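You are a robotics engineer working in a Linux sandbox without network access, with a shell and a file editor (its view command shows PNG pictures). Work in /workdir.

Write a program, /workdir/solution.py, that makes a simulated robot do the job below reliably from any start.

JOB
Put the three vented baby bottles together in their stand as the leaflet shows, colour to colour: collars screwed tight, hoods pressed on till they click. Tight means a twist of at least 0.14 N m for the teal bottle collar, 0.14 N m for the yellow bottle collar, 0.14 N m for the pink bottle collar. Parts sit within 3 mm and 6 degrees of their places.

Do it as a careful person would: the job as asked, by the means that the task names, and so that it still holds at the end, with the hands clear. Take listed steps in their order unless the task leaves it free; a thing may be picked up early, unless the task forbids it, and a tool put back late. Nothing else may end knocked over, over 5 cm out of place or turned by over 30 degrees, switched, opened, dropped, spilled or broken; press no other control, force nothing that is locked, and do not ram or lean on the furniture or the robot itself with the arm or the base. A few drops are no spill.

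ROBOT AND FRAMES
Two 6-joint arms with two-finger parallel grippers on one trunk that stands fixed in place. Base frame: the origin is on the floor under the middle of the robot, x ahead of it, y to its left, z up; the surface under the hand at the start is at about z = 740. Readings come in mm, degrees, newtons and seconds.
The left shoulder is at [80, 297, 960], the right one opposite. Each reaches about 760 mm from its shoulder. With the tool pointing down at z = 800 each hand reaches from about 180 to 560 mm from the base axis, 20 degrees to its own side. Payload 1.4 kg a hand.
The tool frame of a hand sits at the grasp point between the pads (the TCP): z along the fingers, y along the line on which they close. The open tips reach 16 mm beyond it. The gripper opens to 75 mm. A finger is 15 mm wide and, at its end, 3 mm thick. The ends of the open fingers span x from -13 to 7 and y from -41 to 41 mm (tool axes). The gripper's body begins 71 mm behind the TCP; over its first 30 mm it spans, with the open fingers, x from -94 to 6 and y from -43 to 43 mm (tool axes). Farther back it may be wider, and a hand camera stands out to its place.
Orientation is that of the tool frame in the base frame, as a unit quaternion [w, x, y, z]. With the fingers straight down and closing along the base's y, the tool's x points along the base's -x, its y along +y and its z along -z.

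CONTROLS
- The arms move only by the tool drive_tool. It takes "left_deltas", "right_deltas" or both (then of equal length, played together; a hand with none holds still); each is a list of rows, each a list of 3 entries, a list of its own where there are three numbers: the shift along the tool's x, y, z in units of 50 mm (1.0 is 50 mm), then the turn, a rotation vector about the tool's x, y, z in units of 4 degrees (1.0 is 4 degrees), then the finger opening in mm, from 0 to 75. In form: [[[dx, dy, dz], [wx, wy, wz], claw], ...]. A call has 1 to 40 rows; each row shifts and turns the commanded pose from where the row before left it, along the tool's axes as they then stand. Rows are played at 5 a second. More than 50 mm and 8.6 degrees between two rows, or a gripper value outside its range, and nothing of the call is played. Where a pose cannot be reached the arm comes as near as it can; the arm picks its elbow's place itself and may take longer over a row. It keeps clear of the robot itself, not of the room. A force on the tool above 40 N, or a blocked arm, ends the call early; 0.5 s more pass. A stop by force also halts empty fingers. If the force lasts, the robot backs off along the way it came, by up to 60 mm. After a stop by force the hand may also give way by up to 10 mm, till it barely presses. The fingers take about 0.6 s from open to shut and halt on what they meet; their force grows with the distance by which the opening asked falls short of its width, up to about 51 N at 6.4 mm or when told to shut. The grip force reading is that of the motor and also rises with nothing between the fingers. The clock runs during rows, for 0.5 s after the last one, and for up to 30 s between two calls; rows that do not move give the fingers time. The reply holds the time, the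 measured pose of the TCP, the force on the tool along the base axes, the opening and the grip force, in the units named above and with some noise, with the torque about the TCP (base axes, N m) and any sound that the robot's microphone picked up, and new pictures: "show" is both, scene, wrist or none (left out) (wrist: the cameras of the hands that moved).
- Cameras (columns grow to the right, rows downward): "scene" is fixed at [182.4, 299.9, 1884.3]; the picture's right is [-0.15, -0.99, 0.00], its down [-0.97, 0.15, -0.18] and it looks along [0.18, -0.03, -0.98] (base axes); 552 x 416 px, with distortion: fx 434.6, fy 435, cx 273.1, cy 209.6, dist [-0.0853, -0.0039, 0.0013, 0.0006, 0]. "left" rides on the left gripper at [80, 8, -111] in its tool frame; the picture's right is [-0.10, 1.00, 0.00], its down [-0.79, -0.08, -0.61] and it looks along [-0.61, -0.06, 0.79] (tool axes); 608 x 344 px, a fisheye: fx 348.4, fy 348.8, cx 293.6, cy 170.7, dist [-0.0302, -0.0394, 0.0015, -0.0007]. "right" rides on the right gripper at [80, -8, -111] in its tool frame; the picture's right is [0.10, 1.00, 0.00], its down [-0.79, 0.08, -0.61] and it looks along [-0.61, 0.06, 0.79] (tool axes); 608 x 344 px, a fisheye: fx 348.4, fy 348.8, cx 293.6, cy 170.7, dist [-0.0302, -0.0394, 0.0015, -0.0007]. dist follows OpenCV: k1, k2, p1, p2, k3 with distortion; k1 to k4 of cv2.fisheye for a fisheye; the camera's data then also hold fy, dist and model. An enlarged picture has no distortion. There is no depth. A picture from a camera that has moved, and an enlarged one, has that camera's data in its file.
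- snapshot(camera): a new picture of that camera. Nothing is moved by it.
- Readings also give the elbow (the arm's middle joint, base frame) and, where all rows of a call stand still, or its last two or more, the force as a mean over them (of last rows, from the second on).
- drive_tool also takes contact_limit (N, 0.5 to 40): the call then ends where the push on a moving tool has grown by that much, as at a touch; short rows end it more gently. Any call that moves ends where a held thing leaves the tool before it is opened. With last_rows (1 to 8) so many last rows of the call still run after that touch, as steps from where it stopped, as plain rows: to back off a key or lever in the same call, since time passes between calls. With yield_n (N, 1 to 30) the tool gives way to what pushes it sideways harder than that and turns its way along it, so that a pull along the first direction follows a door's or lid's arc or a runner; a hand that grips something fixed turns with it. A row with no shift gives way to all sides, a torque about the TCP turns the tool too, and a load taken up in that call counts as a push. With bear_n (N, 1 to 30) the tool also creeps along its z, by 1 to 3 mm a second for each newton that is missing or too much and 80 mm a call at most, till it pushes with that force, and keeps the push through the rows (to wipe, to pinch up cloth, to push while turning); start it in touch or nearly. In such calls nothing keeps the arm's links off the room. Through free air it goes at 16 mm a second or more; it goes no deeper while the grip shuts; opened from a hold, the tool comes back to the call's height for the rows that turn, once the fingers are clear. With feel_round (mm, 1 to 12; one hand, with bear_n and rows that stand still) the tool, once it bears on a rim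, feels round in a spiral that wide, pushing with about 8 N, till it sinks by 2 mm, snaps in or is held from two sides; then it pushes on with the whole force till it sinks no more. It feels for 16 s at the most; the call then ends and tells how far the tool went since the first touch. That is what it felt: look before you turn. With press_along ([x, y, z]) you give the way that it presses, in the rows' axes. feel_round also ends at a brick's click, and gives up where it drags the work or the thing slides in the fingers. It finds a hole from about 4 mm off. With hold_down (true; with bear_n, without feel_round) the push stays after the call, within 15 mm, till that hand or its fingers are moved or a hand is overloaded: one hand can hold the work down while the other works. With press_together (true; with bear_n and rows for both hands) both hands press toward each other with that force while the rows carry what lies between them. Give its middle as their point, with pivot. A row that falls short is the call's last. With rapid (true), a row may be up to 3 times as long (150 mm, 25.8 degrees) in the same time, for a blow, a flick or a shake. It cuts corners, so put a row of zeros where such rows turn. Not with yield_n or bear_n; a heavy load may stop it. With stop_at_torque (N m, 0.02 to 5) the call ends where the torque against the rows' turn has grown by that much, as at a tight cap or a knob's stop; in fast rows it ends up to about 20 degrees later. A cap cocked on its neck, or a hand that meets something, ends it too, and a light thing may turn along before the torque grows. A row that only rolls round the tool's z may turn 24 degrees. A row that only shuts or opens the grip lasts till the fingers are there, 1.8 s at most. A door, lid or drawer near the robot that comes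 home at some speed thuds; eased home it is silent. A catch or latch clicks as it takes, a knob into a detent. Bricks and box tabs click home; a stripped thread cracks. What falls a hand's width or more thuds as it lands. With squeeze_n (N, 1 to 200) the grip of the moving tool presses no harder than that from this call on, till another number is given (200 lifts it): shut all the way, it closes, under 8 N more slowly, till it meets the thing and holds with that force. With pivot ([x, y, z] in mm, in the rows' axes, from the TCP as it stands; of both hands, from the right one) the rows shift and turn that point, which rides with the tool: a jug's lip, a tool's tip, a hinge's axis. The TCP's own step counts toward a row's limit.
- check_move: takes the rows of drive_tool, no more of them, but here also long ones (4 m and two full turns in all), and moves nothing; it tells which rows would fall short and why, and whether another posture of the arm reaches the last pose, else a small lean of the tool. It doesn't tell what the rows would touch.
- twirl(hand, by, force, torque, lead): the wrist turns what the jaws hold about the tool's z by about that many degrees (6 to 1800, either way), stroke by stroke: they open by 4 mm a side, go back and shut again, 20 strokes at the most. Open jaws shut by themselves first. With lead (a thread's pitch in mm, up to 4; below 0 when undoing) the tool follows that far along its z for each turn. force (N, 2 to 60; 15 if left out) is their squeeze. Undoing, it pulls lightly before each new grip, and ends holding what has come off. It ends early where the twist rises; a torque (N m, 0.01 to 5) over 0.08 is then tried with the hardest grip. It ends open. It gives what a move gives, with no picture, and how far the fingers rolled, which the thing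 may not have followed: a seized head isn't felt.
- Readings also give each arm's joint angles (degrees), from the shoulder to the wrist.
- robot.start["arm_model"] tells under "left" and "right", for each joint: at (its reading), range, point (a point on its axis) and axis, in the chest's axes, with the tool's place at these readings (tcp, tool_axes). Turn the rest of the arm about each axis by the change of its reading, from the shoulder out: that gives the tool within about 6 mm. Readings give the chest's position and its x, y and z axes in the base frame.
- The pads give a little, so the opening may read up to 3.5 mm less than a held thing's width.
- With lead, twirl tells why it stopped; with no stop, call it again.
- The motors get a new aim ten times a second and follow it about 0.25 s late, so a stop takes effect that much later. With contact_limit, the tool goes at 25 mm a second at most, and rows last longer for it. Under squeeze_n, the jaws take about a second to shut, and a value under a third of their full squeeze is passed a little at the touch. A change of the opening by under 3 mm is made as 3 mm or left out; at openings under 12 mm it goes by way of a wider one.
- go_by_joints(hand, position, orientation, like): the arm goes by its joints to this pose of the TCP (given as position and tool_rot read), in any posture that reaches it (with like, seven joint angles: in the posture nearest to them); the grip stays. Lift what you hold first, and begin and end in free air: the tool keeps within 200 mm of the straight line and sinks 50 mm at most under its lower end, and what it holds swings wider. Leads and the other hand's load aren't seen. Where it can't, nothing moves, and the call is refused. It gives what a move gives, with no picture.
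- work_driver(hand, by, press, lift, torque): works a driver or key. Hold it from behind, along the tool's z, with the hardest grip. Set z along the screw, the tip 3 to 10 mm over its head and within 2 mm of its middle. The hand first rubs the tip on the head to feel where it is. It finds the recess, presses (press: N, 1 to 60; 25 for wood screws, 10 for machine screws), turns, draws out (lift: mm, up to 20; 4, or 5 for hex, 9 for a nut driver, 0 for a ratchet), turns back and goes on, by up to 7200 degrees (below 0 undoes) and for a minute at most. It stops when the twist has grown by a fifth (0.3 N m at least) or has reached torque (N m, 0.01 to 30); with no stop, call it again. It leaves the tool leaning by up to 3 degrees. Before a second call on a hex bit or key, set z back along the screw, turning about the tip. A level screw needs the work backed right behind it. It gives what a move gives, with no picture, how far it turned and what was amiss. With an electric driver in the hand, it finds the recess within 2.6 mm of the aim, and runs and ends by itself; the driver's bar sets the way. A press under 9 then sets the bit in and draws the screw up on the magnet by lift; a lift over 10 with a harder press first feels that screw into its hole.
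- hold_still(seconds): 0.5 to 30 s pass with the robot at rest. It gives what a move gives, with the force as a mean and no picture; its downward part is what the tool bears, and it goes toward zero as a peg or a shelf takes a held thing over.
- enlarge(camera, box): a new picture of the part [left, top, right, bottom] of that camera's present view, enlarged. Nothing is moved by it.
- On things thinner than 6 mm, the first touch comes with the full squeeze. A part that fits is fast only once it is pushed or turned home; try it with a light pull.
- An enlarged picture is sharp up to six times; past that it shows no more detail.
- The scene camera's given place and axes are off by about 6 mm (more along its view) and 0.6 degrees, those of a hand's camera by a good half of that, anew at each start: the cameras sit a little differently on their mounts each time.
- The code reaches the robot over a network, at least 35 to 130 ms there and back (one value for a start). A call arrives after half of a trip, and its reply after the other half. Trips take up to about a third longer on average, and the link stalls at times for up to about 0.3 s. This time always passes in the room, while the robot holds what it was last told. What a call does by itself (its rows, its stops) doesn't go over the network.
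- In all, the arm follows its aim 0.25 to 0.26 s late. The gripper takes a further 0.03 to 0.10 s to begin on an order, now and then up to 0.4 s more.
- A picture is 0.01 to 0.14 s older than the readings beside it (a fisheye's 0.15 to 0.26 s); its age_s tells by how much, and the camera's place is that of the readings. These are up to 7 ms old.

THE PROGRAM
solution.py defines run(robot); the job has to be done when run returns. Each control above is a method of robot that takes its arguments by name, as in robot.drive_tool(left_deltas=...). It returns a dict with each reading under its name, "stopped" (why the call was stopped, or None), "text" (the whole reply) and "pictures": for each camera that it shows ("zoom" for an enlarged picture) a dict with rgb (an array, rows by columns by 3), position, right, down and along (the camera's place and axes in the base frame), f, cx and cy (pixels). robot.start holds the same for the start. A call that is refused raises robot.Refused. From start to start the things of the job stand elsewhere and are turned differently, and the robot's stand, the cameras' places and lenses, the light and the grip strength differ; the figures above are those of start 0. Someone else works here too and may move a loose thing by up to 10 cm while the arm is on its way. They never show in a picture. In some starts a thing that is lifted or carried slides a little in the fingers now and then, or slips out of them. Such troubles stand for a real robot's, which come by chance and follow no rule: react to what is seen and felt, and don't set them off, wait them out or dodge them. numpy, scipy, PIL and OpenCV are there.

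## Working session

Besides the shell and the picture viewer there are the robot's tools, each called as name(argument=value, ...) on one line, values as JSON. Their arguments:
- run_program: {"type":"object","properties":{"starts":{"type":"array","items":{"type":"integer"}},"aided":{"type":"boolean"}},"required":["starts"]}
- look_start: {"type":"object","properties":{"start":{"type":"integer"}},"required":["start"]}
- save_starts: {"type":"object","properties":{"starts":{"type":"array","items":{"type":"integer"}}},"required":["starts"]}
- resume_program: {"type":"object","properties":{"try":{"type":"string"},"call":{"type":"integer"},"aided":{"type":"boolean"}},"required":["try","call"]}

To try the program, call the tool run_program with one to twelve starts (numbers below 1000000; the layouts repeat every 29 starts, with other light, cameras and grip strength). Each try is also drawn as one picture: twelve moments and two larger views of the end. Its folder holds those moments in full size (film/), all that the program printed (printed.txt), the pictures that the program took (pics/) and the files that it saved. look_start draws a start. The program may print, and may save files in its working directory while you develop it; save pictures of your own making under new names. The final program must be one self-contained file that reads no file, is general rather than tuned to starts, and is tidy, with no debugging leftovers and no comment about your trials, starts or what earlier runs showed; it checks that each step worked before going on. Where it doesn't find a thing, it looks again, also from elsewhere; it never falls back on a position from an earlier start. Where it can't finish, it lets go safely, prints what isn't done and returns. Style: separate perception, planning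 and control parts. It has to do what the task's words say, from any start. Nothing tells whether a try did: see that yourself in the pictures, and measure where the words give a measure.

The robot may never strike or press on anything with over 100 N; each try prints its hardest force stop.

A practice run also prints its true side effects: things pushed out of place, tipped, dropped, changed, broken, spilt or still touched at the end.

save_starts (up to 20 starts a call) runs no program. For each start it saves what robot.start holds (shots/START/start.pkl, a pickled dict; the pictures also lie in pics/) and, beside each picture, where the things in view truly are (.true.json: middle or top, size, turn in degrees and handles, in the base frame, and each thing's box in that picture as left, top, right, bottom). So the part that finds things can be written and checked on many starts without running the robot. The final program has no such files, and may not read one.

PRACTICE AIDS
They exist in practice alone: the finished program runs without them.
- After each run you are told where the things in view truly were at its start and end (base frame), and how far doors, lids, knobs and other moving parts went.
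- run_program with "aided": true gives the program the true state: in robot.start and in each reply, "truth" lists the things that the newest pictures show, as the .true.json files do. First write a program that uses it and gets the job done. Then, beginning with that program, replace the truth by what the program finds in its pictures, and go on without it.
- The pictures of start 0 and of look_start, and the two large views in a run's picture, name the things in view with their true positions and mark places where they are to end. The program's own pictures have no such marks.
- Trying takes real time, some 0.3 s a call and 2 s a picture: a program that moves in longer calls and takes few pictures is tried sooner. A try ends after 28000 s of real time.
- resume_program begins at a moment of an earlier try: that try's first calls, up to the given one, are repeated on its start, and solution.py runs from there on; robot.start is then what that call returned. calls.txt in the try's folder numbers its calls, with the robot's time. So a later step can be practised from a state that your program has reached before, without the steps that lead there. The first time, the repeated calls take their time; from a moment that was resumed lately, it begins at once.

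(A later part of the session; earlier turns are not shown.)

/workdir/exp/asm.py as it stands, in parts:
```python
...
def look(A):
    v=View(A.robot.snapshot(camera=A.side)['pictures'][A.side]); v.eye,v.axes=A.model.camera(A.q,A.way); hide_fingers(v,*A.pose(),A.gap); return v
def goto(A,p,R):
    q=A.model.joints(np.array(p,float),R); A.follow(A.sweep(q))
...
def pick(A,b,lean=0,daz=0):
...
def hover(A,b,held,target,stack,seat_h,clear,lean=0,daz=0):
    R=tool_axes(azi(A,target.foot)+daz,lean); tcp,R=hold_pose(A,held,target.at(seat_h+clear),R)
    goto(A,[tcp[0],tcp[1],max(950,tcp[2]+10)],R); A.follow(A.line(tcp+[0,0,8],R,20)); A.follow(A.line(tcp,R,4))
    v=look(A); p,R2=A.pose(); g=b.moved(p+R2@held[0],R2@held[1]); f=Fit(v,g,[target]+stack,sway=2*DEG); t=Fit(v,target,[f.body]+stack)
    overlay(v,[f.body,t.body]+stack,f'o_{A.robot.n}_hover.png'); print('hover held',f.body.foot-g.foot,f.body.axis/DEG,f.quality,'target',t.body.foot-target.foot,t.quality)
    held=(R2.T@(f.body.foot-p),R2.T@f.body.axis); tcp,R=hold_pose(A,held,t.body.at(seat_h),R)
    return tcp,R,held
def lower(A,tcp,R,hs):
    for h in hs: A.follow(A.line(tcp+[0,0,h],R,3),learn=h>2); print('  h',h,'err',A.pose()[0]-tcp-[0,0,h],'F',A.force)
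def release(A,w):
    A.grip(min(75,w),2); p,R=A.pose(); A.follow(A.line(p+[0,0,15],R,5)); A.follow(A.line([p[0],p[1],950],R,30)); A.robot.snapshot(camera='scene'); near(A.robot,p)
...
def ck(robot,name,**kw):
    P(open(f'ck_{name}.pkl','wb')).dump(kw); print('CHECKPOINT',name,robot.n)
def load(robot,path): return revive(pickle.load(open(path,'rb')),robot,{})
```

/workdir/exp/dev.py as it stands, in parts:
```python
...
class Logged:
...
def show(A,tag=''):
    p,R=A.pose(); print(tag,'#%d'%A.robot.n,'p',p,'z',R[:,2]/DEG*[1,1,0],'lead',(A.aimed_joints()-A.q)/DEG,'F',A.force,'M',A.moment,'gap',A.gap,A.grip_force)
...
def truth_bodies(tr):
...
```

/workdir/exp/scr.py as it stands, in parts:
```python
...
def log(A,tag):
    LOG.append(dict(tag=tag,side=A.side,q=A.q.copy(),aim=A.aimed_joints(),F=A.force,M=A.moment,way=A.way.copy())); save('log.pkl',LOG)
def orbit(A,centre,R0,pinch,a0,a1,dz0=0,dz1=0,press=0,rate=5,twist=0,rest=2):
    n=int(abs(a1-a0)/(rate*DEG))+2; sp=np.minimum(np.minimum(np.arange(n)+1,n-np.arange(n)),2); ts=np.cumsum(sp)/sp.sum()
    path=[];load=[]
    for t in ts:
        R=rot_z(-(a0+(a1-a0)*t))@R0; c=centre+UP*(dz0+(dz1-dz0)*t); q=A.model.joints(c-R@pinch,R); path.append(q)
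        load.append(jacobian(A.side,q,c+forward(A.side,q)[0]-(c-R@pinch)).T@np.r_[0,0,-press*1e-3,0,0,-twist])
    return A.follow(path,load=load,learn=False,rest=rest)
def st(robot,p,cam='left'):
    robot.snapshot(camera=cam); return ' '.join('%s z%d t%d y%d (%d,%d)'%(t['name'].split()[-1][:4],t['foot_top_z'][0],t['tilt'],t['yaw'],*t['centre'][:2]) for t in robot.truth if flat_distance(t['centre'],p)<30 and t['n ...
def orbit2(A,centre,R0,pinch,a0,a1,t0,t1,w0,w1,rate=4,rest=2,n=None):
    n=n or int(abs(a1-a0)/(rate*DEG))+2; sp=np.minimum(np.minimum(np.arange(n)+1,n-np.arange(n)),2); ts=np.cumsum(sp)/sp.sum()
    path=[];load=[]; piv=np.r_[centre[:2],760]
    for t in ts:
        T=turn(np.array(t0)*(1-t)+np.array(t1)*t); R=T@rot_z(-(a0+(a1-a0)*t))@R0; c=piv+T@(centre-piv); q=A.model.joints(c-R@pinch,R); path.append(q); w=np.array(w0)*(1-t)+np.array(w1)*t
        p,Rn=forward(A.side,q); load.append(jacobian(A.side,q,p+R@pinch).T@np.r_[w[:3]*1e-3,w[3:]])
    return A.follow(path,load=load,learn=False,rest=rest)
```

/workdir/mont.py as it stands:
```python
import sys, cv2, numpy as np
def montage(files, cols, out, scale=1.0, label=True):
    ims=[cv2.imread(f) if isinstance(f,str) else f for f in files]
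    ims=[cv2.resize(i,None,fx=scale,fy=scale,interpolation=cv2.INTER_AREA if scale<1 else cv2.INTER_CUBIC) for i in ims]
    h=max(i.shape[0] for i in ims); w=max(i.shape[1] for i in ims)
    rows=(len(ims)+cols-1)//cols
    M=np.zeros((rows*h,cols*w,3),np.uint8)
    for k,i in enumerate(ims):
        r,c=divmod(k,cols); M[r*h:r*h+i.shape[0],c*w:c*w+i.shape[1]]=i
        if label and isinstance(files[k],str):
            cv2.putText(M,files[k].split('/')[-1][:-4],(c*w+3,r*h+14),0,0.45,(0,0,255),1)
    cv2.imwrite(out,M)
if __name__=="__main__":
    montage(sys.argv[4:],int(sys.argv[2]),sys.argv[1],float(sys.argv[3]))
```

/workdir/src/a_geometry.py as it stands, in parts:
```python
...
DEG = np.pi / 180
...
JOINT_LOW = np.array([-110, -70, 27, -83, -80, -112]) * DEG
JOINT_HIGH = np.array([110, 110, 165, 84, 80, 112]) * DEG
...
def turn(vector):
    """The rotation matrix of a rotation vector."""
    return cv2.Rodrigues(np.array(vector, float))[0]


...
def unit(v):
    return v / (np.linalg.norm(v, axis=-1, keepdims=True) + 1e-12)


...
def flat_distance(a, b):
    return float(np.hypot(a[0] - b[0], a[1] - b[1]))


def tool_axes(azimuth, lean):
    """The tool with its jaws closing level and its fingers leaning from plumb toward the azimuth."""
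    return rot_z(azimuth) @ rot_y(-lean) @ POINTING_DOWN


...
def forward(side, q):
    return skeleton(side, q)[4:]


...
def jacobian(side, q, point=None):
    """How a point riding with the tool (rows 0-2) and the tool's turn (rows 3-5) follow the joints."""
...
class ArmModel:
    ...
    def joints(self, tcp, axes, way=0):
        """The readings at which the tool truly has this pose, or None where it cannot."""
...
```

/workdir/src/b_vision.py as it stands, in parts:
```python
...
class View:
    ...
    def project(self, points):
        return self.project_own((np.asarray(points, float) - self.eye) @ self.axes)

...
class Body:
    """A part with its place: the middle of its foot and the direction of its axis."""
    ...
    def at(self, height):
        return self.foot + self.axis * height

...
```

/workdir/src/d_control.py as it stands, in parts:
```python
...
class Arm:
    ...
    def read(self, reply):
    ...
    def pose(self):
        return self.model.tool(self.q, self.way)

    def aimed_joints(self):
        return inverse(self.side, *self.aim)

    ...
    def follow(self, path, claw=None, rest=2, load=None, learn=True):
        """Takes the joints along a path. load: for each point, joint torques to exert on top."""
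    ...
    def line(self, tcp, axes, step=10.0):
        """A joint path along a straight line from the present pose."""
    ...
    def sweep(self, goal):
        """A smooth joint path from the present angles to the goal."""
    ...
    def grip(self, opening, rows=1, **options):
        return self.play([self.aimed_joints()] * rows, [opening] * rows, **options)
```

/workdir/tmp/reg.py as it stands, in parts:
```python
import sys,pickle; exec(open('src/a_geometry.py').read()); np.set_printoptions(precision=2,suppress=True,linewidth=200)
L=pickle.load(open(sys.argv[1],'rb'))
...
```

resume_program(try="017_start0", call=207, aided=true)

```text
start 0: the program ran to its end; ended at 349 s after 31 calls; force stops 0; side effects: fb collar2 is still touched; picture: runs/018_start0/film.png
truly, at the start (base frame, mm): bottle stand middle [444.0, 245.0, 756.0], turned 85.0 degrees; teal vented bottle middle [423.0, 639.0, 794.0], turned 60.0 degrees; vent tube middle [626.0, 656.0, 783.0], turned 173.0 degrees; latex teat middle [300.0, 27.0, 760.0], turned 37.0 degrees; yellow vented bottle middle [299.0, 465.0, 794.0], turned 74.0 degrees; vent tube middle [582.0, 455.0, 783.0], turned 102.0 degrees; latex teat middle [329.0, 170.0, 760.0], turned -167.0 degrees; pink vented bottle middle [424.0, 497.0, 794.0], turned -78.0 degrees; vent tube middle [335.0, 330.0, 783.0], turned -121.0 degrees; latex teat middle [255.0, 128.0, 760.0], turned 61.0 degrees; teal bottle collar middle [252.0, -136.0, 750.0], turned -161.0 degrees; teal teat hood middle [594.0, 290.0, 762.0], turned -146.0 degrees; yellow bottle collar middle [385.0, 6.0, 750.0], turned -10.0 degrees; yellow teat hood middle [650.0, 23.0, 762.0], turned 76.0 degrees; pink bottle collar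 middle [436.0, -94.0, 750.0], turned -128.0 degrees; pink teat hood middle [570.0, 56.0, 762.0], turned -10.0 degrees
truly, at the end (base frame, mm): bottle stand middle [445.0, 245.0, 756.0], turned 85.0 degrees; teal vented bottle middle [423.0, 639.0, 794.0], turned 60.0 degrees; vent tube middle [626.0, 656.0, 783.0], turned 173.0 degrees; latex teat middle [300.0, 27.0, 760.0], turned 37.0 degrees; yellow vented bottle middle [444.0, 249.0, 804.0], turned 78.0 degrees; vent tube middle [582.0, 455.0, 783.0], turned 102.0 degrees; latex teat middle [445.0, 257.0, 879.0], turned -105.0 degrees; pink vented bottle middle [424.0, 497.0, 794.0], turned -78.0 degrees; vent tube middle [445.0, 252.0, 829.0], turned -88.0 degrees; latex teat middle [255.0, 128.0, 760.0], turned 61.0 degrees; teal bottle collar middle [252.0, -136.0, 750.0], turned -161.0 degrees; teal teat hood middle [594.0, 290.0, 762.0], turned -146.0 degrees; yellow bottle collar middle [444.0, 255.0, 856.0], turned -101.0 degrees; yellow teat hood middle [650.0, 23.0, 762.0], turned 76.0 degrees; pink bottle collar middle [436.0, -94.0, 750.0], turned -128.0 degrees; pink teat hood middle [570.0, 56.0, 762.0], turned -10.0 degrees
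m0.20 a -39 e [-2.8  5.1 -1.1] lead [ 0.4  4.3  0.8 -2.6 -0.9  1.9] F [-5.  -0.7 12.9] M [0.32 0.05 0.2 ] rel 173.0 0 y85 (445,245) bott z748 t3 y-169 (444,247) coll z844 t3 y18 (444,250)
t4.5 m0.35 a -29 e [-2.4  6.1 -0.6] lead [-0.3  4.   1.3 -3.3 -0.4  1.8] F [-3.8 -1.  12.2] M [0.28 0.01 0.17] rel 172.0 0 y85 (445,245) bott z748 t4 y-179 (444,248) coll z844 t4 y9 (444,252)
t4.5 m0.35 a -19 e [-3.1  6.2 -0.8] lead [-0.4  4.   1.3 -3.6 -1.5  2.2] F [-4.7  0.6 12.6] M [ 0.23 -0.02  0.21] rel 174.0 0 y85 (445,245) bott z747 t4 y173 (444,248) coll z844 t4 y-1 (443,252)
t4.5 m0.50 a  -9 e [-3.   6.2 -0.5] lead [-0.4  4.1  1.1 -3.5 -0.3  2.1] F [-4.4  0.8 11.8] M [0.25 0.02 0.17] rel 176.0 0 y85 (445,245) bott z747 t5 y165 (444,248) coll z843 t5 y-11 (443,252)
t4.5 m0.50 a   0 e [-3.3  6.6 -0.6] lead [-0.4  0.9  0.7 -5.5  0.1  1.6] F [0.2 0.  7.4] M [0.14 0.15 0.11] rel 176.0 0 y85 (445,245) bott z747 t5 y155 (443,248) coll z843 t5 y-21 (443,253)
t4.5 m0.50 a  10 e [-3.6  7.2 -0.4] lead [-0.5  1.5  2.1 -4.7  0.6  1.9] F [ 0.8  0.5 10.8] M [0.21 0.11 0.18] rel 176.0 0 y85 (445,245) bott z747 t5 y145 (444,249) coll z843 t5 y-31 (443,253)
t4.5 m0.65 a  20 e [-3.2  7.5 -0.2] lead [-0.7  1.2  2.7 -5.1  1.8  1.9] F [ 2.5 -0.7 10.5] M [0.27 0.07 0.13] rel 176.0 0 y85 (445,245) bott z747 t6 y135 (444,249) coll z843 t6 y-41 (443,254)
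t4.5 m0.65 a  30 e [-3.2  7.8 -0.1] lead [-0.7  1.4  2.5 -4.7  2.2  1.7] F [ 2.1  0.6 10.8] M [0.23 0.11 0.14] rel 176.0 0 y85 (445,245) bott z747 t6 y125 (444,249) coll z843 t6 y-51 (443,254)
t4.5 m0.65 a  40 e [-2.8  8.2 -0.2] lead [-0.7  1.3  2.6 -4.5  2.6  1.9] F [ 3.8  0.8 10.4] M [0.29 0.1  0.19] rel 177.0 0 y85 (445,245) bott z747 t6 y116 (444,249) coll z843 t6 y-61 (443,255)
t4.5 m0.80 a  50 e [-2.6  8.4 -0.2] lead [-0.8  1.2  2.8 -4.3  3.8  1.6] F [ 2.2  0.6 12.2] M [0.27 0.06 0.14] rel 179.0 0 y85 (445,245) bott z747 t6 y108 (444,249) coll z843 t6 y-71 (443,255)
t4.5 m0.80 a  60 e [-2.1  8.7 -0.1] lead [-0.8  1.6  2.4 -3.4  4.1  2. ] F [ 1.6  1.8 10.8] M [0.31 0.1  0.21] rel 179.0 0 y85 (445,245) bott z747 t6 y99 (444,250) coll z843 t6 y-80 (444,255)
t4.5 m0.80 a  70 e [-1.5  8.1 -0.4] lead [-0.7  1.1  3.2 -3.6  4.3  1.7] F [ 2.2  1.1 11.6] M [0.27 0.03 0.18] rel 180.0 0 y85 (445,245) bott z748 t6 y89 (444,249) coll z843 t6 y-91 (444,255)
t4.5 m0.80 a  80 e [-1.4  8.2 -0.4] lead [-0.8  1.5  2.6 -2.4  4.4  1.6] F [ 2.1 -0.1  9.4] M [0.31 0.11 0.18] rel 179.0 0 y85 (445,245) bott z747 t6 y78 (444,249) coll z843 t6 y-101 (444,255)
```

```bash
cd /workdir && cat > tmp/reg2.py <<'E'
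import sys,pickle; exec(open('src/a_geometry.py').read()); np.set_printoptions(precision=3,suppress=True,linewidth=200)
from scipy.optimize import least_squares
runs=['013','014','015','016','017','018']; L=[]
for i,r in enumerate(runs):
    for l in pickle.load(open(f'runs/{r}_start0/log.pkl','rb')): l['run']=i; L.append(l)
J=np.array([jacobian(l['side'],l['q']) for l in L]); J[:,:3]*=1e-3
D=np.array([l['aim']-l['q'] for l in L]); W=np.array([np.r_[l['F'],l['M']] for l in L]); run=np.array([l['run'] for l in L]); grp=np.array([0,1,0,2,2,2])[run]
def est(mode,tau,p):
    out=[]
    for Jk,t in zip(J,tau):
        if mode=='exact': w=np.linalg.solve(Jk.T,t)
        elif mode=='seq':
            f=np.linalg.lstsq(Jk[:3].T,t,rcond=None)[0]; m=np.linalg.lstsq(Jk[3:].T,t-Jk[:3].T@f,rcond=None)[0]; w=np.r_[f,m]
        elif mode=='damp':
            S=np.diag(np.exp(np.repeat(p[:2],3))); A=Jk.T@S; w=S@A.T@np.linalg.solve(A@A.T+np.eye(6),t)
        elif mode=='damp2':
            S=np.diag(np.exp(np.repeat(p[:2],3))); A=Jk.T@S; w=S@A.T@np.linalg.solve(A@A.T+np.diag(np.exp(np.r_[0,0,0,p[2],p[2],p[2]])),t)
        out.append(-w)
    return np.array(out)
for mode in('exact','seq','damp','damp2'):
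    def res(x):
        tau=(D-x[9:].reshape(3,6)[grp]*DEG)*x[:6]; return np.r_[((est(mode,tau,x[6:9])-W)/np.r_[.5,.5,.5,.03,.03,.03]).ravel(),x[9:]/.3,(x[6:9]-[3,0,0])/5]
    r=least_squares(res,np.r_[80,80,80,10,10,10,3,0,0,np.zeros(18)],loss='soft_l1'); e=r.fun[:W.size].reshape(-1,6)*np.r_[.5,.5,.5,.03,.03,.03]
    print(mode,'K',r.x[:6],'p',np.exp(r.x[6:9]),'rms',e.std(0),'\n off',r.x[9:].round(2))
E
python3 tmp/reg2.py
```

```text
exact K [14.228  4.786  4.958 -2.055  6.112  3.123] p [20.086  1.     1.   ] rms [3.084 0.734 3.623 0.105 0.156 0.038] 
 off [  0.21   0.15   0.07  -2.38   0.14   0.25  -0.13   2.48   1.15  -0.17  -0.03  -0.01   0.31 -44.46 -26.66  -7.59   0.22  -0.95]
seq K [13.037 28.747 76.312  9.435  6.896  6.746] p [20.086  1.     1.   ] rms [1.93  0.716 2.518 0.066 0.111 0.047] 
 off [ 0.1   0.55 -0.08  3.53  0.13  0.35 -0.14  1.84  0.18  4.32 -0.01  0.01 -0.4  -5.34  0.31  0.24  0.33 -0.62]
damp K [ 32.285  61.306 237.468  55.58   28.439  47.842] p [4.105 0.288 1.   ] rms [2.49  0.636 0.979 0.076 0.064 0.03 ] 
 off [ 0.23 -0.05 -0.06 -0.03 -0.01  0.3  -0.16  0.16 -0.11 -0.03 -0.06 -0.   -0.69 -1.82  0.96  0.05 -1.63 -0.79]Traceback (most recent call last):
  File "/workdir/tmp/reg2.py", line 23, in <module>
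    r=least_squares(res,np.r_[80,80,80,10,10,10,3,0,0,np.zeros(18)],loss='soft_l1'); e=r.fun[:W.size].reshape(-1,6)*np.r_[.5,.5,.5,.03,.03,.03]
    return func(*args, **kwargs)
    result = trf(vector_fun.fun, vector_fun.jac, x0, f0, J0, lb, ub, ftol, xtol,
                 gtol, max_nfev, x_scale, loss_function, tr_solver,
                 tr_options.copy(), verbose, callback=callback_wrapped)
    return trf_no_bounds(
        fun, jac, x0, f0, J0, ftol, xtol, gtol, max_nfev, x_scale,
        loss_function, tr_solver, tr_options, verbose, callback=callback)
    f_new = fun(x_new)
    self._update_fun()
    ~~~~~~~~~~~~~~~~^^
    self.f = self.fun_wrapped(xp_copy(self.x))
             ~~~~~~~~~~~~~~~~^^^^^^^^^^^^^^^^^
    return np.atleast_1d(self.fun(x))
                         ~~~~~~~~^^^
    return self.f(x, *self.args, **self.kwargs)
           ~~~~~~^^^^^^^^^^^^^^^^^^^^^^^^^^^^^^
  File "/workdir/tmp/reg2.py", line 22, in res
    tau=(D-x[9:].reshape(3,6)[grp]*DEG)*x[:6]; return np.r_[((est(mode,tau,x[6:9])-W)/np.r_[.5,.5,.5,.03,.03,.03]).ravel(),x[9:]/.3,(x[6:9]-[3,0,0])/5]
                                                              ~~~^^^^^^^^^^^^^^^^^
  File "/workdir/tmp/reg2.py", line 17, in est
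    S=np.diag(np.exp(np.repeat(p[:2],3))); A=Jk.T@S; w=S@A.T@np.linalg.solve(A@A.T+np.diag(np.exp(np.r_[0,0,0,p[2],p[2],p[2]])),t)
                                                             ~~~~~~~~~~~~~~~^^^^^^^^^^^^^^^^^^^^^^^^^^^^^^^^^^^^^^^^^^^^^^^^^^^^^^
    r = gufunc(a, b, signature=signature)
    raise LinAlgError("Singular matrix")
numpy.linalg.LinAlgError: Singular matrix
```

```bash
cd /workdir && cat > exp/e7.py <<'E'
def run(robot):
    robot=Logged(robot); K=load(robot,'/workdir/runs/017_start0/ck_t0.pkl'); A,B=K['arms']; tcp=K['tcp']; c=K['c']; R0=K['R0']; a=K['a']; B.learnt[:]=0
    A.grip(0,2,squeeze_n=200); z3=np.zeros(3); w=np.r_[0,0,-10,z3]
    orbit2(A,c,R0,G,a,a+15*DEG,z3,z3,w,w); a+=15*DEG; orbit2(A,c,R0,G,a,a+1*DEG,z3,z3,w,w*0)
    p,R=A.pose(); A.follow(A.line(p+[0,0,45],R,5))
    best=None; rng=np.random.default_rng(0); mid=(JOINT_LOW+JOINT_HIGH)/2; half=(JOINT_HIGH-JOINT_LOW)/2
    for k in range(3000):
        C=np.array([rng.uniform(300,450),rng.uniform(-80,80),rng.uniform(900,960)]); RS=tool_axes(rng.uniform(-90,0)*DEG,rng.uniform(20,90)*DEG); z=RS[:,2]
        n=unit(np.cross(z,rng.normal(size=3))); x=z*rng.choice([-1,1]); RH=np.array([x,np.cross(n,x),n]).T; pH=C+z*75-RH@G
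        qs=[A.model.joints(C-RS@turn([0,0,r])@G,RS@turn([0,0,r])) for r in(-.6,0,.6)]+[B.model.joints(pH,RH),B.model.joints(pH-n*60,RH)]
        if any(q is None for q in qs) or n[2]>-.5: continue
        s=max(np.abs((q-mid)/half).max() for q in qs)
        if best is None or s<best[0]: best=s,C,RS,pH,RH,qs
    s,C,RS,pH,RH,qs=best; print(s,C,RS[:,2],RH[:,2],RH[:,0],np.array(qs)/DEG)
    goto(A,[380,200,940],tool_axes(-20*DEG,10*DEG)); A.follow(A.sweep(qs[0])); B.follow(B.sweep(qs[4])); robot.snapshot(camera='right'); robot.snapshot(camera='scene')
    B.follow(B.line(pH,RH,6)); show(B,'H'); print(B.pose()[0]-pH); B.grip(0,2,squeeze_n=200); show(B,'H'); robot.snapshot(camera='right')
    ck(robot,'two',arms=[A,B],C=C,RS=RS)
    for r in np.arange(-.6,.9,.07):
        Rr=RS@turn([0,0,r]); A.follow(A.line(C-Rr@G,Rr,3),learn=False); log(A,'cal'); robot.snapshot(camera='right'); B.read(robot.last) if 'right_moment' in robot.last else 0
        T={t['name'].split()[-1]:t for t in robot.truth if np.linalg.norm(np.array(t['centre'])-C)<90}
        print('r%4d q6 %.1f lead6 %.2f MS %.2f MH %.2f'%(r/DEG,A.q[5]/DEG,(A.aimed_joints()-A.q)[5]/DEG,-A.moment@RS[:,2],-B.moment@RS[:,2]),'F',A.pose()[1].T@A.force,T['bottle']['yaw'],T['collar']['yaw'],T['bottle']['tilt'])
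E
./mk.sh src/a_geometry.py src/b_vision.py src/d_control.py exp/dev.py exp/asm.py exp/scr.py exp/e7.py
```

```text
built 702
```

resume_program(try="017_start0", call=207, aided=true)

```text
start 0: the program ran to its end; ended at 392 s after 56 calls; force stops 0; side effects: fb collar2 is still touched; picture: runs/019_start0/film.png
truly, at the start (base frame, mm): bottle stand middle [444.0, 245.0, 756.0], turned 85.0 degrees; teal vented bottle middle [423.0, 639.0, 794.0], turned 60.0 degrees; vent tube middle [626.0, 656.0, 783.0], turned 173.0 degrees; latex teat middle [300.0, 27.0, 760.0], turned 37.0 degrees; yellow vented bottle middle [299.0, 465.0, 794.0], turned 74.0 degrees; vent tube middle [582.0, 455.0, 783.0], turned 102.0 degrees; latex teat middle [329.0, 170.0, 760.0], turned -167.0 degrees; pink vented bottle middle [424.0, 497.0, 794.0], turned -78.0 degrees; vent tube middle [335.0, 330.0, 783.0], turned -121.0 degrees; latex teat middle [255.0, 128.0, 760.0], turned 61.0 degrees; teal bottle collar middle [252.0, -136.0, 750.0], turned -161.0 degrees; teal teat hood middle [594.0, 290.0, 762.0], turned -146.0 degrees; yellow bottle collar middle [385.0, 6.0, 750.0], turned -10.0 degrees; yellow teat hood middle [650.0, 23.0, 762.0], turned 76.0 degrees; pink bottle collar middle [436.0, -94.0, 750.0], turned -128.0 degrees; pink teat hood middle [570.0, 56.0, 762.0], turned -10.0 degrees
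truly, at the end (base frame, mm): bottle stand middle [445.0, 245.0, 756.0], turned 85.0 degrees; teal vented bottle middle [423.0, 639.0, 794.0], turned 60.0 degrees; vent tube middle [626.0, 656.0, 783.0], turned 173.0 degrees; latex teat middle [300.0, 27.0, 760.0], turned 37.0 degrees; yellow vented bottle middle [417.0, 3.0, 912.0], turned 53.0 degrees; vent tube middle [582.0, 455.0, 783.0], turned 102.0 degrees; latex teat middle [386.0, 57.0, 956.0], turned -148.0 degrees; pink vented bottle middle [424.0, 497.0, 794.0], turned -78.0 degrees; latex teat middle [255.0, 128.0, 760.0], turned 61.0 degrees; teal bottle collar middle [252.0, -136.0, 750.0], turned -161.0 degrees; teal teat hood middle [594.0, 290.0, 762.0], turned -146.0 degrees; yellow bottle collar middle [396.0, 40.0, 943.0], turned -133.0 degrees; yellow teat hood middle [650.0, 23.0, 762.0], turned 76.0 degrees; pink bottle collar middle [436.0, -94.0, 750.0], turned -128.0 degrees; pink teat hood middle [570.0, 56.0, 762.0], turned -10.0 degrees
 -0.49] [[-23.68   7.99 120.77   0.9   42.52  -8.22]
 [-27.18   3.98 123.97  -0.07  39.78  23.32]
 [-30.1    0.34 129.82  -3.59  37.44  55.48]
 [ 38.09   1.95 127.06   2.15 -11.82 -54.83]
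 [ 35.92 -10.65 128.31  13.86 -13.34 -56.42]]
H #10 p [403.82 -48.96 921.82] z [25.46 31.99 -0.  ] lead [ 0.53  1.13 -1.32 -1.06  0.85  0.9 ] F [-3.2 -2.4  0.7] M [-0.03  0.04  0.1 ] gap 75.0 0.0
[ 1.16 -1.02  0.13]
H #11 p [403.33 -49.29 920.95] z [25.43 31.78 -0.  ] lead [ 0.44  1.05 -1.29 -1.25  0.65  0.8 ] F [-2.2 -2.7 -0.8] M [-0.08  0.05 -0.06] gap 50.2 51.5
CHECKPOINT two 12
r -34 q6 -8.2 lead6 -0.87 MS -0.03 MH 0.03 F [ 3.47 -1.44 -1.41] 108.0 -35.0 61
r -30 q6 -4.9 lead6 1.13 MS 0.03 MH 0.03 F [1.63 1.89 1.9 ] 108.0 -40.0 61
r -26 q6 -0.8 lead6 0.70 MS 0.11 MH 0.03 F [-1.74  3.38  3.53] 107.0 -48.0 61
r -22 q6 2.1 lead6 1.47 MS 0.23 MH 0.03 F [-1.81  3.5   3.33] 107.0 -54.0 61
r -18 q6 5.7 lead6 1.54 MS 0.21 MH 0.03 F [-1.46  3.38  3.12] 107.0 -62.0 61
r -14 q6 9.2 lead6 1.73 MS 0.23 MH 0.03 F [-1.12  3.81  1.53] 106.0 -69.0 61
r -10 q6 12.8 lead6 1.80 MS 0.22 MH 0.03 F [-2.31  4.45  1.85] 106.0 -78.0 61
r  -6 q6 16.2 lead6 2.09 MS 0.36 MH 0.03 F [-2.55  4.06  2.32] 106.0 -85.0 61
r  -2 q6 20.6 lead6 1.38 MS 0.38 MH 0.03 F [-2.01  4.83  1.96] 106.0 -94.0 61
r   1 q6 21.3 lead6 4.38 MS 0.86 MH 0.03 F [-2.78  5.63  3.06] 105.0 -94.0 61
r   5 q6 23.4 lead6 5.99 MS 1.09 MH 0.03 F [-1.61  5.43  1.79] 105.0 -95.0 61
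r   9 q6 25.9 lead6 7.21 MS 1.34 MH 0.03 F [-1.61  6.88  1.71] 102.0 -97.0 61
r  13 q6 28.2 lead6 8.64 MS 1.59 MH 0.03 F [-2.42  5.91  3.38] 99.0 -100.0 60
r  17 q6 30.5 lead6 10.08 MS 1.84 MH 0.03 F [-3.31  6.83  2.5 ] 95.0 -102.0 60
r  21 q6 34.7 lead6 9.64 MS 1.75 MH 0.03 F [-2.51  6.87  1.79] 88.0 -108.0 60
r  25 q6 38.4 lead6 9.72 MS 1.80 MH 0.03 F [-2.3   7.46  3.08] 82.0 -113.0 60
r  29 q6 45.5 lead6 6.40 MS 1.19 MH 0.03 F [0.43 7.7  0.74] 71.0 -121.0 60
r  33 q6 48.3 lead6 7.41 MS 1.38 MH 0.03 F [0.65 6.96 1.65] 68.0 -124.0 60
r  37 q6 56.4 lead6 3.13 MS 0.51 MH 0.03 F [3.09 4.29 2.11] 59.0 -130.0 59
r  41 q6 59.4 lead6 3.98 MS 0.68 MH 0.03 F [2.86 4.75 1.41] 56.0 -132.0 59
   [53 drive_tool] stopped in row 9 (right hand): the held thing left the tool; the commanded pose is now the measured one ['stopped in row 9 (right hand): the held thing left the tool; the commanded pose is now the measured one']
r  45 q6 66.0 lead6 1.24 MS -0.04 MH 0.03 F [1.08 0.68 0.91] 55.0 -132.0 54
r  49 q6 68.8 lead6 2.22 MS 0.05 MH 0.03 F [0.99 1.37 0.61] 53.0 -133.0 54
```

```bash
cd /workdir && head -c 2200 runs/019_start0/printed.txt; ls runs/019_start0/pics | head -20
```

```text
0.5315257268230653 [386.7   18.99 950.68] [ 0.28 -0.83 -0.49] [ 0.44  0.56 -0.7 ] [ 0.28 -0.83 -0.49] [[-23.68   7.99 120.77   0.9   42.52  -8.22]
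 [-27.18   3.98 123.97  -0.07  39.78  23.32]
 [-30.1    0.34 129.82  -3.59  37.44  55.48]
 [ 38.09   1.95 127.06   2.15 -11.82 -54.83]
 [ 35.92 -10.65 128.31  13.86 -13.34 -56.42]]
H #10 p [403.82 -48.96 921.82] z [25.46 31.99 -0.  ] lead [ 0.53  1.13 -1.32 -1.06  0.85  0.9 ] F [-3.2 -2.4  0.7] M [-0.03  0.04  0.1 ] gap 75.0 0.0
[ 1.16 -1.02  0.13]
H #11 p [403.33 -49.29 920.95] z [25.43 31.78 -0.  ] lead [ 0.44  1.05 -1.29 -1.25  0.65  0.8 ] F [-2.2 -2.7 -0.8] M [-0.08  0.05 -0.06] gap 50.2 51.5
CHECKPOINT two 12
r -34 q6 -8.2 lead6 -0.87 MS -0.03 MH 0.03 F [ 3.47 -1.44 -1.41] 108.0 -35.0 61
r -30 q6 -4.9 lead6 1.13 MS 0.03 MH 0.03 F [1.63 1.89 1.9 ] 108.0 -40.0 61
r -26 q6 -0.8 lead6 0.70 MS 0.11 MH 0.03 F [-1.74  3.38  3.53] 107.0 -48.0 61
r -22 q6 2.1 lead6 1.47 MS 0.23 MH 0.03 F [-1.81  3.5   3.33] 107.0 -54.0 61
r -18 q6 5.7 lead6 1.54 MS 0.21 MH 0.03 F [-1.46  3.38  3.12] 107.0 -62.0 61
r -14 q6 9.2 lead6 1.73 MS 0.23 MH 0.03 F [-1.12  3.81  1.53] 106.0 -69.0 61
r -10 q6 12.8 lead6 1.80 MS 0.22 MH 0.03 F [-2.31  4.45  1.85] 106.0 -78.0 61
r  -6 q6 16.2 lead6 2.09 MS 0.36 MH 0.03 F [-2.55  4.06  2.32] 106.0 -85.0 61
r  -2 q6 20.6 lead6 1.38 MS 0.38 MH 0.03 F [-2.01  4.83  1.96] 106.0 -94.0 61
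r   1 q6 21.3 lead6 4.38 MS 0.86 MH 0.03 F [-2.78  5.63  3.06] 105.0 -94.0 61
r   5 q6 23.4 lead6 5.99 MS 1.09 MH 0.03 F [-1.61  5.43  1.79] 105.0 -95.0 61
r   9 q6 25.9 lead6 7.21 MS 1.34 MH 0.03 F [-1.61  6.88  1.71] 102.0 -97.0 61
r  13 q6 28.2 lead6 8.64 MS 1.59 MH 0.03 F [-2.42  5.91  3.38] 99.0 -100.0 60
r  17 q6 30.5 lead6 10.08 MS 1.84 MH 0.03 F [-3.31  6.83  2.5 ] 95.0 -102.0 60
r  21 q6 34.7 lead6 9.64 MS 1.75 MH 0.03 F [-2.51  6.87  1.79] 88.0 -108.0 60
r  25 q6 38.4 lead6 9.72 MS 1.80 MH 0.03 F [-2.3   7.46  3.08] 82.0 -113.0 60
r  29 q6 45.5 lead6 6.40 MS 1.19 MH 0.03 F [0.43 7.7  0.74] 71.0 -121.0 60
r  33 q6 48.3 lead6 7.41 MS 1.38 MH 0.03 F [0.65 6.96 1.65] 68.0 -124.0 60
r  37 q6 56.4 lead6 3.13 MS 0.51 MH 0.03 F [3.09 4.29 2.11] 59.0 -130.0 59
r  41 q6 59.4 lead6 3.98 MS 0.68 MH 0.03 F [2.86 4.75 1.41] 56.253_left.json
253_left.png
262_right.json
262_right.png
263_scene.json
263_scene.png
266_right.json
266_right.png
268_right.json
268_right.png
270_right.json
270_right.png
272_right.json
272_right.png
274_right.json
274_right.png
276_right.json
276_right.png
278_right.json
278_right.png
```

```bash
cd /workdir
cat > exp/e7.py <<'E'
def run(robot):
    robot=Logged(robot); K=load(robot,'/workdir/runs/017_start0/ck_t.pkl'); A,B=K['arms']; tcp=K['tcp']; c=K['c']; R0=K['R0']; a=K['a']
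    orbit(A,c,R0,G,a,a+.01); A.grip(66,2); orbit(A,c,R0,G,a,0,0,60); robot.snapshot(camera='scene')
    T=truth_bodies(robot.truth); get=lambda k,p: min((b for b in T if b.kind==k),key=lambda b:flat_distance(b.foot,p))
    well=get('well',(444,245)); bottle=Body('bottle','yellow',well.at(8)); teat=Body('teat',None,bottle.at(110)); collar=Body('collar','yellow',bottle.at(96))
    goto(A,[420,150,960],tool_axes(-25*DEG,40*DEG))
    b,held=pick(A,get('hood',(650,23)),lean=42*DEG); show(A)
    goto(A,[430,150,960],tool_axes(-25*DEG,42*DEG))
    goto(B,[340,-60,870],tool_axes(65*DEG,58*DEG)); c=look(B).project(A.pose()[0]-[0,0,20]); robot.enlarge(camera='right',box=[int(c[0]-55),max(0,int(c[1]-55)),int(c[0]+55),int(c[1]+55)])
    goto(B,[380,90,850],tool_axes(60*DEG,58*DEG))
    tcp,R,held=hover(A,b,held,collar,[teat,bottle,well],13.8,48,lean=42*DEG); lower(A,tcp,R,(25,12,7,4))
    ck(robot,'hood',arms=[A,B],tcp=tcp,R=R,held=held,collar=collar)
    A.grip(0,2,squeeze_n=40); show(A,'sq')
    for f in (0,3,6,9,12,16,20,25):
        q=A.model.joints(tcp,R); p,Rn=forward(A.side,q); A.follow([q]*2,load=[jacobian(A.side,q,p+Rn@G).T@np.r_[0,0,-f*1e-3,0,0,0]]*2,learn=False)
        print('f',f,'e',A.pose()[0]-tcp,'F',A.force,st(robot,tcp,'right')[26:])
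    q=A.model.joints(tcp,R); A.follow([q]*2); release(A,66); c=look(B).project(collar.at(20)); robot.enlarge(camera='right',box=[int(c[0]-55),max(0,int(c[1]-55)),int(c[0]+55),int(c[1]+55)])
E
./mk.sh src/a_geometry.py src/b_vision.py src/d_control.py exp/dev.py exp/asm.py exp/scr.py exp/e7.py
```

```text
built 698
```

resume_program(try="017_start0", call=235, aided=true)

```text
start 0: the program ran to its end; ended at 420 s after 54 calls; force stops 0; side effects: none; picture: runs/020_start0/film.png
truly, at the start (base frame, mm): bottle stand middle [444.0, 245.0, 756.0], turned 85.0 degrees; teal vented bottle middle [423.0, 639.0, 794.0], turned 60.0 degrees; vent tube middle [626.0, 656.0, 783.0], turned 173.0 degrees; latex teat middle [300.0, 27.0, 760.0], turned 37.0 degrees; yellow vented bottle middle [299.0, 465.0, 794.0], turned 74.0 degrees; vent tube middle [582.0, 455.0, 783.0], turned 102.0 degrees; latex teat middle [329.0, 170.0, 760.0], turned -167.0 degrees; pink vented bottle middle [424.0, 497.0, 794.0], turned -78.0 degrees; vent tube middle [335.0, 330.0, 783.0], turned -121.0 degrees; latex teat middle [255.0, 128.0, 760.0], turned 61.0 degrees; teal bottle collar middle [252.0, -136.0, 750.0], turned -161.0 degrees; teal teat hood middle [594.0, 290.0, 762.0], turned -146.0 degrees; yellow bottle collar middle [385.0, 6.0, 750.0], turned -10.0 degrees; yellow teat hood middle [650.0, 23.0, 762.0], turned 76.0 degrees; pink bottle collar middle [436.0, -94.0, 750.0], turned -128.0 degrees; pink teat hood middle [570.0, 56.0, 762.0], turned -10.0 degrees
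truly, at the end (base frame, mm): bottle stand middle [441.0, 246.0, 756.0], turned 86.0 degrees; teal vented bottle middle [423.0, 639.0, 794.0], turned 60.0 degrees; vent tube middle [626.0, 656.0, 783.0], turned 173.0 degrees; latex teat middle [300.0, 27.0, 760.0], turned 37.0 degrees; yellow vented bottle middle [441.0, 246.0, 802.0], turned 70.0 degrees; vent tube middle [582.0, 455.0, 783.0], turned 102.0 degrees; latex teat middle [441.0, 246.0, 878.0], turned -113.0 degrees; pink vented bottle middle [424.0, 497.0, 794.0], turned -78.0 degrees; vent tube middle [441.0, 246.0, 827.0], turned -96.0 degrees; latex teat middle [255.0, 128.0, 760.0], turned 61.0 degrees; teal bottle collar middle [252.0, -136.0, 750.0], turned -161.0 degrees; teal teat hood middle [594.0, 290.0, 762.0], turned -146.0 degrees; yellow bottle collar middle [441.0, 246.0, 855.0], turned -108.0 degrees; yellow teat hood middle [441.0, 246.0, 881.0], turned 93.0 degrees; pink bottle collar middle [436.0, -94.0, 750.0], turned -128.0 degrees; pink teat hood middle [570.0, 56.0, 762.0], turned -10.0 degrees
34.97 -16.38  -0.  ] lead [-0.1   1.48  0.7  -1.05  0.64  0.64] F [ 1.3 -0.3  1.9] M [0.05 0.09 0.07] gap 49.5 19.9
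  in hand [10.7  -0.41 18.36] [-38.61   0.12 -42.33] -> [10.36  0.2  18.84] [-38.62   0.11 -42.32] 0.9142857193946838
   truth: [('hood', [651.0, 22.0, 792.0], 'tilt', 0, 'yaw', 76.0, [769.0, 814.0], {})]
 #17 p [648.01  22.19 843.98] z [ 34.7 -16.3  -0. ] lead [ 0.17  0.08  2.14 -0.53  0.64 -0.87] F [-6.6  2.3 -0.1] M [ 0.02 -0.09 -0.02] gap 49.5 19.9
hover held [0.06 0.04 0.  ] [-0.65  0.17 57.29] 0.9142857193946838 target [-0.64  0.68  0.52] 0.9154929518699646
  h 25 err [0.57 0.89 1.63] F [-0.1 -0.3  1.7]
  h 12 err [0.04 0.24 1.83] F [-0.4  0.6  2.5]
  h 7 err [-0.6   0.11 -0.96] F [-0.5  0.2  2.3]
  h 4 err [ 0.37 -0.43  0.38] F [-0.1 -0.3  3.1]
CHECKPOINT hood 30
sq #31 p [439.8  245.64 883.57] z [38.26 -5.43 -0.  ] lead [-0.06  0.98  1.34 -1.8   0.55 -0.97] F [0.6 1.1 3.1] M [ 0.05  0.09 -0.01] gap 49.2 39.8
f 0 e [ 0.34 -0.49  1.16] F [ 0.7 -0.4  2.1]  bott z748 t0 y70 (444,245) coll z844 t0 y-108 (444,245) hood z860 t0 y92 (444,245)
f 3 e [ 0.04 -0.23  0.36] F [0.8 0.2 4.7]  bott z748 t0 y70 (444,245) coll z844 t0 y-108 (444,245) hood z859 t0 y93 (444,245)
f 6 e [-0.18 -0.56 -0.78] F [-3.5  1.8 10. ]  bott z748 t0 y70 (444,245) coll z844 t0 y-108 (444,245) hood z859 t0 y93 (445,245)
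f 9 e [-4.42  1.23 -2.01] F [ 4.5 -0.6  5.9]  bott z748 t1 y70 (444,245) coll z844 t1 y-108 (443,245) hood z860 t0 y93 (442,246)
   [40 drive_tool] None ['heard: snap']
f 12 e [-2.92  2.47 -4.01] F [-0.8  0.1 18.3]  bott z748 t0 y70 (444,245) coll z844 t0 y-108 (444,245) hood z858 t0 y93 (444,245)
f 16 e [-1.99  1.88 -4.27] F [-2.6  0.  15.3]  bott z748 t0 y70 (445,245) coll z844 t1 y-108 (445,245) hood z858 t1 y93 (446,245)
f 20 e [-3.35  1.91 -5.43] F [ 1.9 -0.9 13.8]  bott z748 t0 y70 (445,245) coll z844 t0 y-108 (445,245) hood z858 t0 y93 (445,245)
f 25 e [-6.02  2.6  -7.86] F [ 2.3 -0.7 16.8]  bott z748 t0 y70 (445,245) coll z844 t0 y-108 (445,245) hood z858 t0 y93 (445,245)
   truth: [('stand', [441.0, 246.0, 756.0], 'tilt', 0, 'yaw', 86.0, [740.0, 772.0], {}), ('bottle', [441.0, 246.0, 802.0], 'tilt', 0, 'yaw', 70.0, [748.0, 856.0], {}), ('teat', [441.0, 246.0, 878.0], 'tilt', 0, 'yaw', -113.0, [858.0, 898.0], {}), ('tube', [441.0, 246.0, 827.0], 'tilt', 0, 'yaw', -96.0, [784.0, 871.0], {}), ('collar', [441.0, 246.0, 855.0], 'tilt', 0, 'yaw', -108.0, [844.0, 865.0], {}), ('hood', [441.0, 246.0, 881.0], 'tilt', 0, 'yaw', 93.0, [858.0, 903.0], {})]
```

```bash
cd /workdir && ls runs/020_start0/pics/*zoom.png runs/011_start0/pics/*zoom.png runs/009_start0/pics/*zoom.png; python3 mont.py tmp/m.png 3 0.8 runs/020_start0/pics/*zoom.png runs/011_start0/pics/*zoom.png runs/009_start0/pics/*zoom.png $(ls runs/011_start0/o_*hover.png) runs/019_start0/pics/266_right.png
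```

```text
runs/009_start0/pics/085_zoom.png
runs/011_start0/pics/128_zoom.png
runs/020_start0/pics/305_zoom.png
runs/020_start0/pics/340_zoom.png
```

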